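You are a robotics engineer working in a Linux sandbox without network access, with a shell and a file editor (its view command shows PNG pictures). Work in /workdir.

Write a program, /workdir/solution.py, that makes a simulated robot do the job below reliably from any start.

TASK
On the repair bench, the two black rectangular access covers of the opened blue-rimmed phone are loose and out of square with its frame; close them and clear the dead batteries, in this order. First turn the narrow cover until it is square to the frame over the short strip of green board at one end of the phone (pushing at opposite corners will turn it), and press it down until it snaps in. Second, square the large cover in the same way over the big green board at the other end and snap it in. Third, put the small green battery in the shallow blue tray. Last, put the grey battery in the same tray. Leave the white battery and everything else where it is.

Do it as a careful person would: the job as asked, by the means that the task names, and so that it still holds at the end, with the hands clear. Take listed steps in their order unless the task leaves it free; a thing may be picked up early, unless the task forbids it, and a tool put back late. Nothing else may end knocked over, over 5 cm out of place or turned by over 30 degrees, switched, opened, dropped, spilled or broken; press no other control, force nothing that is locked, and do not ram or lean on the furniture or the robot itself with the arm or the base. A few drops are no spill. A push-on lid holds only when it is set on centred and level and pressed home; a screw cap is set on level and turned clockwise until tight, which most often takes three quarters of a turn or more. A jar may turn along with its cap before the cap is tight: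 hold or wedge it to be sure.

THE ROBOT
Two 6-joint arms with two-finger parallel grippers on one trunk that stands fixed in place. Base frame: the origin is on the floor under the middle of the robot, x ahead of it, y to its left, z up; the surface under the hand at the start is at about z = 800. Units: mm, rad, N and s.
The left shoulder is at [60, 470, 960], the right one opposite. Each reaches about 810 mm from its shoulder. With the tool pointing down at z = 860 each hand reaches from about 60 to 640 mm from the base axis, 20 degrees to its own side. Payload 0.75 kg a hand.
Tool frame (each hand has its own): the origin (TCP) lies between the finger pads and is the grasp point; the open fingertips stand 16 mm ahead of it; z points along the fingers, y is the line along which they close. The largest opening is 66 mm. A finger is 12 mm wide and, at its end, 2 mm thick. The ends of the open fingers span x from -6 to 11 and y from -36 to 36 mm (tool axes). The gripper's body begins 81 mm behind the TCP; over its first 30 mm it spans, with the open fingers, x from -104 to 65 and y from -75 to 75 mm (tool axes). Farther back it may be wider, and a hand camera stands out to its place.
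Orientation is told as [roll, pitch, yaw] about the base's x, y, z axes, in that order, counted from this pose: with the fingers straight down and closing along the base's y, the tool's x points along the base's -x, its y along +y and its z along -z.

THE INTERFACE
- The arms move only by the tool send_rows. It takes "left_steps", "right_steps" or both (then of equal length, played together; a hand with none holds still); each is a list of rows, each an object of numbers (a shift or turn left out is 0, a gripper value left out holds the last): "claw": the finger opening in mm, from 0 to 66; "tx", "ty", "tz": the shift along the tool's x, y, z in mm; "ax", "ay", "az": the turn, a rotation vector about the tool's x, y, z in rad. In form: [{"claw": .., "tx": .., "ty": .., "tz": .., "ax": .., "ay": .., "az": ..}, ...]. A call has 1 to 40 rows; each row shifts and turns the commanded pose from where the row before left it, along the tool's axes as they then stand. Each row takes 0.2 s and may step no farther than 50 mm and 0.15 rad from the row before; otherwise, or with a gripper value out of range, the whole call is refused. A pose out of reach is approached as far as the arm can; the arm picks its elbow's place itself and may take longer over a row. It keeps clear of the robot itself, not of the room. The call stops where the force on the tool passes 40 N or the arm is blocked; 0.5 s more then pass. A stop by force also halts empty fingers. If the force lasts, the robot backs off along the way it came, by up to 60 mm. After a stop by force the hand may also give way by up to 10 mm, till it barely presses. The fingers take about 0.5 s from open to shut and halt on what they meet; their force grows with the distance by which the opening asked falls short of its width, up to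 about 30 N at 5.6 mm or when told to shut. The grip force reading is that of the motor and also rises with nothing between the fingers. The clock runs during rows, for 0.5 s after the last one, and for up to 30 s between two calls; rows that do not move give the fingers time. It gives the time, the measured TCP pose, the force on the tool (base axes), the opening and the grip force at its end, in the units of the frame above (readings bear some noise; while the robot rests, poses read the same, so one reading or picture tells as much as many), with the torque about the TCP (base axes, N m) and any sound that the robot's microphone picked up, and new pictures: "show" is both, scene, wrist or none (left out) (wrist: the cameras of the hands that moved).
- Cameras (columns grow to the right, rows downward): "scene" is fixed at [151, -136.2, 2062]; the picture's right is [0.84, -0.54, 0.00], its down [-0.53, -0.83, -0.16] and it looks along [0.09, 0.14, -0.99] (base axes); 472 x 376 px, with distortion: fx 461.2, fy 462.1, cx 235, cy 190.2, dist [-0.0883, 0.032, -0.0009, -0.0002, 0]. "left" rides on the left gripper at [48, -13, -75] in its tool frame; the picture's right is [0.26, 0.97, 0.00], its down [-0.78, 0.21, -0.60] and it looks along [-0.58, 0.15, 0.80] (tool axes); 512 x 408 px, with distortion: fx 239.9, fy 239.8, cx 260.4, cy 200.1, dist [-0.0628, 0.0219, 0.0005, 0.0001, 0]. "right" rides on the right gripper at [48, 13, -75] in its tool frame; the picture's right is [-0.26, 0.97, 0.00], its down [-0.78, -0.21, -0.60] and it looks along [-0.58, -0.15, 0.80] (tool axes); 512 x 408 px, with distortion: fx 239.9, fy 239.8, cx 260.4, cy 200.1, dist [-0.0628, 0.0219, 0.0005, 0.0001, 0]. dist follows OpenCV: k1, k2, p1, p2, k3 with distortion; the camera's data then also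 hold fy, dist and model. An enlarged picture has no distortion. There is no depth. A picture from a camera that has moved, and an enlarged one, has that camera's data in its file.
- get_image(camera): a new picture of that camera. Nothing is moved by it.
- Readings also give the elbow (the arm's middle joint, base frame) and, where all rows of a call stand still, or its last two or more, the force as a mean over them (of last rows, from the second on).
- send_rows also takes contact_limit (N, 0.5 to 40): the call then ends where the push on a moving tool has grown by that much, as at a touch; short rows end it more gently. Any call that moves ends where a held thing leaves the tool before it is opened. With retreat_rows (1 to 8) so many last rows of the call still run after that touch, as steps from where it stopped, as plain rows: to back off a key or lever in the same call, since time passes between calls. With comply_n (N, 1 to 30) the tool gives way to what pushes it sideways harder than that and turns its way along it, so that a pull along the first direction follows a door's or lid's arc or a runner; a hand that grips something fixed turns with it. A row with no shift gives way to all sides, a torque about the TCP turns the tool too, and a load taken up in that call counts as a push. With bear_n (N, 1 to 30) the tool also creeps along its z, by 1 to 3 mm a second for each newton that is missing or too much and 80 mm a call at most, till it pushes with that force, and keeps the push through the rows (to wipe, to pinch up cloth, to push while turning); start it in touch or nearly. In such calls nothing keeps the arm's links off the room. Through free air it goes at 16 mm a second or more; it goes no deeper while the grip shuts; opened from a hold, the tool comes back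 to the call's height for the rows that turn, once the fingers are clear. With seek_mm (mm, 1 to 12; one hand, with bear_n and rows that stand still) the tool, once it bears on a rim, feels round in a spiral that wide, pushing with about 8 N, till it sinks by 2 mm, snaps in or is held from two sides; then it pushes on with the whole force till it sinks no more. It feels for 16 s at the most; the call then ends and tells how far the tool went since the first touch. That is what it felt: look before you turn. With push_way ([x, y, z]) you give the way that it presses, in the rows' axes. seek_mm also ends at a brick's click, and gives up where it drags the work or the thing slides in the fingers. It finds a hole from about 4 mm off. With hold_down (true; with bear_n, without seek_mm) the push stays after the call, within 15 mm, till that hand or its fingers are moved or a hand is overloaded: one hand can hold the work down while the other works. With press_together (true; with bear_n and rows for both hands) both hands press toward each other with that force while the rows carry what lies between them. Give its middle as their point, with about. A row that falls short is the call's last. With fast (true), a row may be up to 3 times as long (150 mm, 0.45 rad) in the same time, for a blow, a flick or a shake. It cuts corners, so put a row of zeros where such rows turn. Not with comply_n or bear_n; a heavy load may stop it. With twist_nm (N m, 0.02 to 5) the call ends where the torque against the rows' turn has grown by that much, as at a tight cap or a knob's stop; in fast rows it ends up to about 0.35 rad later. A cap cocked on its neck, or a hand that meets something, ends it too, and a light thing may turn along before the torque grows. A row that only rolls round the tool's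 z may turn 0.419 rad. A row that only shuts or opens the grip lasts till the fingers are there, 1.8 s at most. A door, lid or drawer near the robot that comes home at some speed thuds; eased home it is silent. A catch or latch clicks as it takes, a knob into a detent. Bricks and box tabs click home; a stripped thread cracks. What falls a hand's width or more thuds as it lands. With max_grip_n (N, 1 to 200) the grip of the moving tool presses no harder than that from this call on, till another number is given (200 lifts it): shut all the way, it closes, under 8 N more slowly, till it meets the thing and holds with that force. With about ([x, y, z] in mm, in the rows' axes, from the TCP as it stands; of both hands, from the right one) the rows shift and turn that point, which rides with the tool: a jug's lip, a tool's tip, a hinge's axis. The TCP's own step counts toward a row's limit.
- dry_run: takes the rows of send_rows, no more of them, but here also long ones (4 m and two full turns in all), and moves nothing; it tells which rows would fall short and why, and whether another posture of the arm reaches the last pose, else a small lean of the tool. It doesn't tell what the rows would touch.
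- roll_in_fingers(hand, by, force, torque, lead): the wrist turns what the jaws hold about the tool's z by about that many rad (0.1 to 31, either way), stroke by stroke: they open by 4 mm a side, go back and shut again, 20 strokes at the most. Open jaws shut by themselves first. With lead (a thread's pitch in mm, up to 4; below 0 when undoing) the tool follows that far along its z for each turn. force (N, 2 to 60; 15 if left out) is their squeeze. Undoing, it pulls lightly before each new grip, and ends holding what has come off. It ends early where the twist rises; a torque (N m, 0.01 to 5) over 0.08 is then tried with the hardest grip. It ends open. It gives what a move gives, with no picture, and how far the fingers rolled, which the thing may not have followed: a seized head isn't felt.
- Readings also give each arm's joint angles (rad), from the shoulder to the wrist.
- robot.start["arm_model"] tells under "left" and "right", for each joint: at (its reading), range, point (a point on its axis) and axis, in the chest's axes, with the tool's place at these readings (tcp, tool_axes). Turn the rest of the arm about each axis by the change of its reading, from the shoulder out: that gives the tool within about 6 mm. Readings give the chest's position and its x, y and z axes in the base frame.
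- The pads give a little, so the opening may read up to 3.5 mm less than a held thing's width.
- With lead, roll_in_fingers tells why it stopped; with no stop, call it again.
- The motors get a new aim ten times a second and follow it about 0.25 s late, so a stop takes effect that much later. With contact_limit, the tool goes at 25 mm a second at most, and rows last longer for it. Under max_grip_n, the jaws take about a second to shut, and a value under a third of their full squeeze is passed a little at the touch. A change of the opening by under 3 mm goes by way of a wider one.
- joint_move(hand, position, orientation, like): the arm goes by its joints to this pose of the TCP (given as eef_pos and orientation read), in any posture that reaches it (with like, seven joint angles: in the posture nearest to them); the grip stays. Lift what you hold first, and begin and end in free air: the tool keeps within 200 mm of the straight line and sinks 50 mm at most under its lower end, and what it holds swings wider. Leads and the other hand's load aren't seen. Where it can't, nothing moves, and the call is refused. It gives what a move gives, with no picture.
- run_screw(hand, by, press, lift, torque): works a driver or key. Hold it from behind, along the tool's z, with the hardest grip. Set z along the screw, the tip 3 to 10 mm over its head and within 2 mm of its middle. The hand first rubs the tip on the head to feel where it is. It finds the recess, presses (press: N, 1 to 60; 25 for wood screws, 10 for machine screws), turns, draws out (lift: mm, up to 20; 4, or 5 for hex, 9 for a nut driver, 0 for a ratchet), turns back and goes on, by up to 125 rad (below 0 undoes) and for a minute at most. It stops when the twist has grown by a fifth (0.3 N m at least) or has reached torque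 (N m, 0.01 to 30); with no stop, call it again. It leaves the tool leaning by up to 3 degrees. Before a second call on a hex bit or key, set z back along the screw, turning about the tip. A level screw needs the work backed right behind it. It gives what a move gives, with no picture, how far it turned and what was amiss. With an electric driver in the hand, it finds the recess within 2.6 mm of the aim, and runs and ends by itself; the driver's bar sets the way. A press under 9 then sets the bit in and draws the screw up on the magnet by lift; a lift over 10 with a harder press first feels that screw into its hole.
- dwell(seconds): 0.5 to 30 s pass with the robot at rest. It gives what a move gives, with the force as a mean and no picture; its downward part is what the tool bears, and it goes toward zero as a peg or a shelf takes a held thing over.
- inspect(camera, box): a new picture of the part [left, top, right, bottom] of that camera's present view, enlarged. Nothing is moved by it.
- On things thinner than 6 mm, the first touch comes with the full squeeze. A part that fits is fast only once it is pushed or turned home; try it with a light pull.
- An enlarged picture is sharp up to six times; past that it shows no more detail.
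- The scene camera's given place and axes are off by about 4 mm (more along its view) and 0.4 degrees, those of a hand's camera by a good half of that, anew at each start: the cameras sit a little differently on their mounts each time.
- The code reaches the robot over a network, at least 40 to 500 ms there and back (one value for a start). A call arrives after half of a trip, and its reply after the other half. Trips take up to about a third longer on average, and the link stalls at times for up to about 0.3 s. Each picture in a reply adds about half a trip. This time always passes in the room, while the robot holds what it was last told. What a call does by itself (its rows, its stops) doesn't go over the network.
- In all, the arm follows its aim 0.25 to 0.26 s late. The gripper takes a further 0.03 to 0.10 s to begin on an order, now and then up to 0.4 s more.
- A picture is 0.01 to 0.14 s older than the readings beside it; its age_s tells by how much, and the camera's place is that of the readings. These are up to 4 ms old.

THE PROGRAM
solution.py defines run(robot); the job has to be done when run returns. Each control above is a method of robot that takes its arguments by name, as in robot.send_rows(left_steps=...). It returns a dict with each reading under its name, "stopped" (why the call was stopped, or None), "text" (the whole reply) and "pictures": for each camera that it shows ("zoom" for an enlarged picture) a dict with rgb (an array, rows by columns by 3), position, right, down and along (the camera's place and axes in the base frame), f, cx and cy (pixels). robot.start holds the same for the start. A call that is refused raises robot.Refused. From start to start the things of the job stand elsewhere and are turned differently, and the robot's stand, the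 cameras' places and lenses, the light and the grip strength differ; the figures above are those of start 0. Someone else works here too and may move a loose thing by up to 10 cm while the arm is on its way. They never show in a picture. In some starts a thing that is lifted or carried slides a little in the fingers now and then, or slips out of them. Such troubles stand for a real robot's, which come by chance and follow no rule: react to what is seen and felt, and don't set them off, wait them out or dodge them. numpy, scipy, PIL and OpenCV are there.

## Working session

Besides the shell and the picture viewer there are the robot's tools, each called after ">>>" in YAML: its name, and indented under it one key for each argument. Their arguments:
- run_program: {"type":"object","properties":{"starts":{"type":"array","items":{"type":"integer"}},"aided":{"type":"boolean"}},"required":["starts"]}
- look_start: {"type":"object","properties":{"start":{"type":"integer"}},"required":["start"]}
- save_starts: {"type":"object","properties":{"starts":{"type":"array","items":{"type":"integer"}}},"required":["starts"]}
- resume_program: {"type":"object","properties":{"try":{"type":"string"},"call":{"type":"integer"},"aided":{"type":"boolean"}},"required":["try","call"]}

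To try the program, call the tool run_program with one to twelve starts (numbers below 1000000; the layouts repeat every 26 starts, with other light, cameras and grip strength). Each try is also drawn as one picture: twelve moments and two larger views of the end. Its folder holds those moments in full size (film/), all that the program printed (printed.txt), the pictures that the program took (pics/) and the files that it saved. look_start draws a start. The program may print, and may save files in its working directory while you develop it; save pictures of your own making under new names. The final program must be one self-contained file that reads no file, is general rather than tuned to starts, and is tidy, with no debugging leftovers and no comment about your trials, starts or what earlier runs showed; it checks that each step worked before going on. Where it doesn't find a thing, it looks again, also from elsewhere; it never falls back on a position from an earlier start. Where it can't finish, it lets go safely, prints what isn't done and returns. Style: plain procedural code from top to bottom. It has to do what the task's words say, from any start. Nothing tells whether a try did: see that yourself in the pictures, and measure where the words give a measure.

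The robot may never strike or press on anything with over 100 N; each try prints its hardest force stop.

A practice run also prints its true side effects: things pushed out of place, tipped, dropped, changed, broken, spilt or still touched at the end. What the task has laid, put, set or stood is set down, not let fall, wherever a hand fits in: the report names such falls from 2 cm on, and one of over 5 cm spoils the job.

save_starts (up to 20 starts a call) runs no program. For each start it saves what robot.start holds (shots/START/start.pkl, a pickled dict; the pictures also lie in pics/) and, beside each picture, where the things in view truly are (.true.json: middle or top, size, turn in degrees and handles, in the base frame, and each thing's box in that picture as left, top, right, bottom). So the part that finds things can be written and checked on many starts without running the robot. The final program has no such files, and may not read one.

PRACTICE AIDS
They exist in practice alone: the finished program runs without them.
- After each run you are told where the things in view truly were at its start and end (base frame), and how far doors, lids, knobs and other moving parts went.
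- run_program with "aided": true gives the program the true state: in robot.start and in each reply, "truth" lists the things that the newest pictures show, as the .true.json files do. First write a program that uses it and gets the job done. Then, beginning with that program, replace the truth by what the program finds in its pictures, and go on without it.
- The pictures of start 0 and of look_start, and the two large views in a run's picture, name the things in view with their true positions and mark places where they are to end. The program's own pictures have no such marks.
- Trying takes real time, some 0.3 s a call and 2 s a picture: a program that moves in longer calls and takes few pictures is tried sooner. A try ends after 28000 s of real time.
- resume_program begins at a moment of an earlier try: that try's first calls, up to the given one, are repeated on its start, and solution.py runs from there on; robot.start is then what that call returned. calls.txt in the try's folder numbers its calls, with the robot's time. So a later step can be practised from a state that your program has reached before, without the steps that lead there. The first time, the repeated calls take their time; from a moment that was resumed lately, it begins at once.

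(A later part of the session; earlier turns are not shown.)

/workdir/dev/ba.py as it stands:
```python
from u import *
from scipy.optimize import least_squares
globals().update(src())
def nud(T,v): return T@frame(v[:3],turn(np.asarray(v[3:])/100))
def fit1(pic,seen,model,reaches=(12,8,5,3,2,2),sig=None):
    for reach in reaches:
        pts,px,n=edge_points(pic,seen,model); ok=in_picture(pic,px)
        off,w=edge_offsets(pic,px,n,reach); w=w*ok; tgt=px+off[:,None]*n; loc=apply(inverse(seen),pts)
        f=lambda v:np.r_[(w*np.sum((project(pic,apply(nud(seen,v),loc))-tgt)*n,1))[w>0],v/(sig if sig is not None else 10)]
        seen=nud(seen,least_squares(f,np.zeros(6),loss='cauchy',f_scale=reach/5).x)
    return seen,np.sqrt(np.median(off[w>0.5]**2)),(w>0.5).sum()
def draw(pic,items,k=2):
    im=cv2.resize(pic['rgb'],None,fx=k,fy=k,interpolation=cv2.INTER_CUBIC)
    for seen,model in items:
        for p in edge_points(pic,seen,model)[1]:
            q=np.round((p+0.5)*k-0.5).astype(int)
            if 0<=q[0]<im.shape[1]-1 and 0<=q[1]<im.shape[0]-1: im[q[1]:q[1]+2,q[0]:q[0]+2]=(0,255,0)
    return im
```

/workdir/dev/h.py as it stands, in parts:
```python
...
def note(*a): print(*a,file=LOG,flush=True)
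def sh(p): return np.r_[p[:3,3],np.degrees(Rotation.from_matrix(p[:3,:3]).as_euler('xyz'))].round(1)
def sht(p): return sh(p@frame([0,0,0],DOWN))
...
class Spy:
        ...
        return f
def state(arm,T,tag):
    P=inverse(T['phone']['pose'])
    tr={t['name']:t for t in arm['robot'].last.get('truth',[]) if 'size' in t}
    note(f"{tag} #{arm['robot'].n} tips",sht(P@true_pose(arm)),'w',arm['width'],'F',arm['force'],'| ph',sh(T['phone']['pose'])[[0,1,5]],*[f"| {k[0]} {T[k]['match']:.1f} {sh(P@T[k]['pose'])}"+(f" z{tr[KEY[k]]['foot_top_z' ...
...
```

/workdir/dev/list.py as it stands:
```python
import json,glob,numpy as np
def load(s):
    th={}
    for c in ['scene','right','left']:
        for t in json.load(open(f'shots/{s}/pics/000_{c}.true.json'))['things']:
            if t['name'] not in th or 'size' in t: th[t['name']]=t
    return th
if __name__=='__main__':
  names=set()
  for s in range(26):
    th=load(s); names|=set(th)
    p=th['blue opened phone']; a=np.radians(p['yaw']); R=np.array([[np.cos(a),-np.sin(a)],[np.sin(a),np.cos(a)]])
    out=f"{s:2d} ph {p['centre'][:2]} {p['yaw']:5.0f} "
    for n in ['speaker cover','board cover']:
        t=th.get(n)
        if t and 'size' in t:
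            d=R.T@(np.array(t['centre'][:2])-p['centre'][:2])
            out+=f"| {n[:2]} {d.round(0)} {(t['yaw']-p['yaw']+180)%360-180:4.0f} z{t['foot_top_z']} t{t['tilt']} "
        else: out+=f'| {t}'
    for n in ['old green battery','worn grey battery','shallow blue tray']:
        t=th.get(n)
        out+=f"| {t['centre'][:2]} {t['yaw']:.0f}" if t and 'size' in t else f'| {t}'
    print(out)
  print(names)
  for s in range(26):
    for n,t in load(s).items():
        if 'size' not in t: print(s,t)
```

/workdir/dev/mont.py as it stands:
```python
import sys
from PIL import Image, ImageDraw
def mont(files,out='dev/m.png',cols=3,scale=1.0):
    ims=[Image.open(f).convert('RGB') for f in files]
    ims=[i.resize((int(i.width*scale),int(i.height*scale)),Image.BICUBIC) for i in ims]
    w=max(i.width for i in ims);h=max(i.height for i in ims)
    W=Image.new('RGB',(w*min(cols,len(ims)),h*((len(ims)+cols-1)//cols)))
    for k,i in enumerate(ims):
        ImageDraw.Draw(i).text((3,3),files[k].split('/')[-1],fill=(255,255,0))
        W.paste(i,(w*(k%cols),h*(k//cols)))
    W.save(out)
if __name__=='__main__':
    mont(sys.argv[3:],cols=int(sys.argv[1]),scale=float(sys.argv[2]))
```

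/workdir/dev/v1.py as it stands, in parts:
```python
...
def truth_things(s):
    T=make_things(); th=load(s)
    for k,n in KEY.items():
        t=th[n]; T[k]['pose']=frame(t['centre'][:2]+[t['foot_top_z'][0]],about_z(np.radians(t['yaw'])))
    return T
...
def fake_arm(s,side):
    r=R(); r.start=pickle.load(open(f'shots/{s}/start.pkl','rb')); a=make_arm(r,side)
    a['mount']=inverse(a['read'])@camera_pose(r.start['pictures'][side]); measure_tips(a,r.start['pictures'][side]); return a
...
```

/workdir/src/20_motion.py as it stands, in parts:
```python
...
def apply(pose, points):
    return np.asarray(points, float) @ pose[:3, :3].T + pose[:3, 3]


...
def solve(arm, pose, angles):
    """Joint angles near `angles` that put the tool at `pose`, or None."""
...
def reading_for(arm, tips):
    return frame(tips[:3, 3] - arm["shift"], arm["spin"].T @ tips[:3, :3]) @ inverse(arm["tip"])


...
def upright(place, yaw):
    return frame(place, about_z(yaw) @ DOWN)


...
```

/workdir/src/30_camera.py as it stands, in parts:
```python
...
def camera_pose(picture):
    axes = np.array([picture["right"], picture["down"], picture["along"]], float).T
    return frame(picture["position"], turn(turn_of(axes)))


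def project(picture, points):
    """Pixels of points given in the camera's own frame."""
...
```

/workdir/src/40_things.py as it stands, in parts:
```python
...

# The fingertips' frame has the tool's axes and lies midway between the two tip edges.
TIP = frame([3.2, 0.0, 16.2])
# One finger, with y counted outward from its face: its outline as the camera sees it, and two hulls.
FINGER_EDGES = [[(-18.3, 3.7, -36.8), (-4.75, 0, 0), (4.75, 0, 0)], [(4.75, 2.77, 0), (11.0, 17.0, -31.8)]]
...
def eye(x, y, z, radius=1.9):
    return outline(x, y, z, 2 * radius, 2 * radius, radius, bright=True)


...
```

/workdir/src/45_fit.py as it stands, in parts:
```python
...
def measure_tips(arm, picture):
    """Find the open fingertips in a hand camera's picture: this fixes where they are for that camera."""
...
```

>>> run_program:
  starts: [0]
  aided: true

```text
start 0: the program ran to its end; ended at 61 s after 43 calls; force stops 0; side effects: none; picture: runs/017_start0/film.png
truly, at the start (base frame, mm): blue opened phone middle [371.0, -143.0, 804.0], turned -90.0 degrees; old green battery middle [284.0, -15.0, 802.0], turned -110.0 degrees; shallow blue tray middle [463.0, 74.0, 806.0], turned -174.0 degrees; worn grey battery middle [320.0, 174.0, 802.0], turned -10.0 degrees; speaker cover middle [322.0, -144.0, 806.0], turned -124.0 degrees; board cover middle [425.0, -159.0, 809.0], turned -24.0 degrees; board brush middle [620.0, 255.0, 807.0], turned -90.0 degrees; blue back cover middle [645.0, 0.0, 805.0], turned -93.0 degrees
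truly, at the end (base frame, mm): blue opened phone middle [369.0, -144.0, 804.0], turned -90.0 degrees; old green battery middle [284.0, -15.0, 802.0], turned -110.0 degrees; shallow blue tray middle [463.0, 74.0, 806.0], turned -174.0 degrees; worn grey battery middle [320.0, 174.0, 802.0], turned -10.0 degrees; speaker cover middle [303.0, -144.0, 805.0], turned -89.0 degrees; board cover middle [424.0, -160.0, 809.0], turned -24.0 degrees; long tweezers middle [639.0, -203.0, 807.0], turned -88.0 degrees; new white battery middle [600.0, -320.0, 806.0], turned -90.0 degrees; brass precision screwdriver middle [635.0, -179.0, 809.0], turned -94.0 degrees; work board middle [665.0, -150.0, 802.0], turned -90.0 degrees; full glue tube middle [648.0, -255.0, 812.0], turned -90.0 degrees; blue back cover middle [645.0, 0.0, 805.0], turned -93.0 degrees; board brush middle [620.0, 255.0, 807.0], turned -90.0 degrees; replacement display middle [640.0, -415.0, 801.0], turned -90.0 degrees; orange opening pick middle [749.0, -207.0, 804.0], turned -70.0 degrees
```

```bash
cd /workdir; dev/last | tail -n +3; python3 dev/mont.py 3 1 $(ls runs/017_start0/pics/*zoom.png)
```

```text
low #4 tips [2 -49.6 19 -0.4 0.4 145.7] w 27.9 F [-1.5 -2.9 3.5] | ph [373.2 -141 -88.3] | n 1.0 [0.6 -48.8 3.5 0 0 -34.6] z804 t0
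down #7 tips [1 -47.3 3.1 -0.4 -0 145.4] w 27.9 F [0.3 -1.4 5.3] | ph [372.5 -141.2 -88.2] | n 1.0 [0.6 -48.6 3.5 0 0 -35.3] z804 t0
shut #9 tips [0.2 -47.8 2.9 -0.4 0.3 145.1] w 20.0 F [-1.4 -1.2 4.5] | ph [372.7 -141.6 -87.8] | n 1.0 [0.9 -48.3 3.5 0 0 -36.2] z803 t0
lift #11 tips [-0.9 -47.7 17.2 -0.8 0.7 145.1] w 20.0 F [-0.7 -1.7 -9.7] | ph [373 -140.9 -88.2] | n 1.0 [-0.5 -47.6 17.8 0.5 -0.4 -36.2] z817 t0
over #13 tips [-1.2 -63.8 14.2 -0.6 -0.9 -179 ] w 20.0 F [9.4 13.9 -4.8] | ph [371.1 -140.3 -88 ] | n 1.0 [-0.2 -63.6 14.8 0.3 1.1 -0.1] z815 t2
try6 #20 tips [-0.9 -66.1 5.1 -1.1 0.6 -179.2] w 20.0 F [2.1 1.6 5.1] | ph [370.9 -140.5 -87.9] | n 1.0 [-0 -65.7 5.6 0.9 -0.5 -0.3] z808 t0
open #23 tips [-0.6 -66 7.8 0.1 -0.4 -179.1] w 24.8 F [1.9 4.3 0 ] | ph [371 -140.2 -88 ] | n 1.0 [0.6 -65.9 4.6 1.4 -0.1 -0.1] z804 t0
off #25 tips [-2 -65.1 21.4 0.1 -1.3 -178.9] w 24.8 F [-1 -1.9 -10 ] | ph [371.1 -139.9 -88.3] | n 1.0 [0.5 -65.9 4.4 1.2 0.4 0.1] z804 t0
near #29 tips [-0.3 -66.3 9 -0.1 -0.1 179.6] w 5.3 F [2.8 3 5.3] | ph [371.4 -140.3 -88 ] | n 1.0 [0.8 -66 4.6 0.4 -0.8 0 ] z804 t0
 TEXT 30 heard: snap
press4 #31 tips [1.6 -68.2 6 0 0.3 179.7] w 5.3 F [3.1 2.8 5.9] | ph [371.1 -140.2 -88 ] | n 1.0 [0.7 -66.1 2.8 0.4 -0.4 -0.1] z803 t0
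press8 #33 tips [1.6 -68.3 5.9 -0.1 0.4 179.6] w 5.3 F [10 9.5 14.5] | ph [371.2 -140.3 -88 ] | n 1.0 [0.8 -65.9 2.8 1 -1.2 -0.7] z803 t0
press12 #35 tips [1.8 -68.4 5.7 0.1 0.4 179.5] w 5.3 F [10.7 12.2 16.6] | ph [371.1 -140.4 -88 ] | n 1.0 [0.7 -66 3 0.4 -0.7 -0.2] z803 t0
press16 #37 tips [1.7 -68.3 5 -0 0.4 179.3] w 5.3 F [6.3 3.8 17.2] | ph [370.7 -140.8 -88 ] | n 1.0 [0.8 -66 2.8 0.6 -0.8 -0.4] z803 t0
press22 #39 tips [1.6 -68.1 4.8 -0 0 179.2] w 5.3 F [10 9.9 26.4] | ph [370.2 -141.3 -88.1] | n 1.0 [0.7 -66.1 2.7 0.7 -0.4 -0.3] z803 t0
time_s: 56.4
left_eef_pos: [317.2, 158.0, 1070.4]
left_orientation: [0.005, 0.008, 0.0]
left_contact_force: [0.5, 0.1, -0.2]
left_mean force: [-0.31, 0.32, -0.04]
left_moment: [0.0, 0.0, 0.04]
left_grip_width: 66.2
left_grip_force: 0.1
left_joint angles: [0.88, 0.162, 0.0, 1.33, 0.003, 1.66, 0.88]
left_elbow: [128.3, 385.7, 1249.0]
right_eef_pos: [303.2, -144.8, 821.2]
right_orientation: [-0.003, 0.025, 1.59]
right_contact_force: [10.0, 9.9, 26.4]
right_mean force: [10.68, 10.36, 26.64]
right_moment: [-0.2, -0.11, 0.12]
right_grip_width: 5.3
right_grip_force: 0.1
right_joint angles: [0.937, 0.419, 0.0, 1.831, -0.023, 0.909, -0.639]
right_elbow: [163.0, -329.3, 1210.8]
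right joints allow a turn about the tool's z of: [3.665, -2.443]
chest position: [-0.2, 0.1, 960.1]
chest axes: [[1.0, 0.0, 0.0002], [0.0, 1.0, -0.0002], [-0.0002, 0.0002, 1.0]]
off #42 tips [-2.6 -67.6 25.3 0.2 -0.9 179.3] w 49.9 F [3.4 4.1 -8 ] | ph [369.5 -140.6 -88.2] | n 1.0 [0.4 -66 3.4 1 0 0 ] z803 t0
```

View /workdir/dev/m.png

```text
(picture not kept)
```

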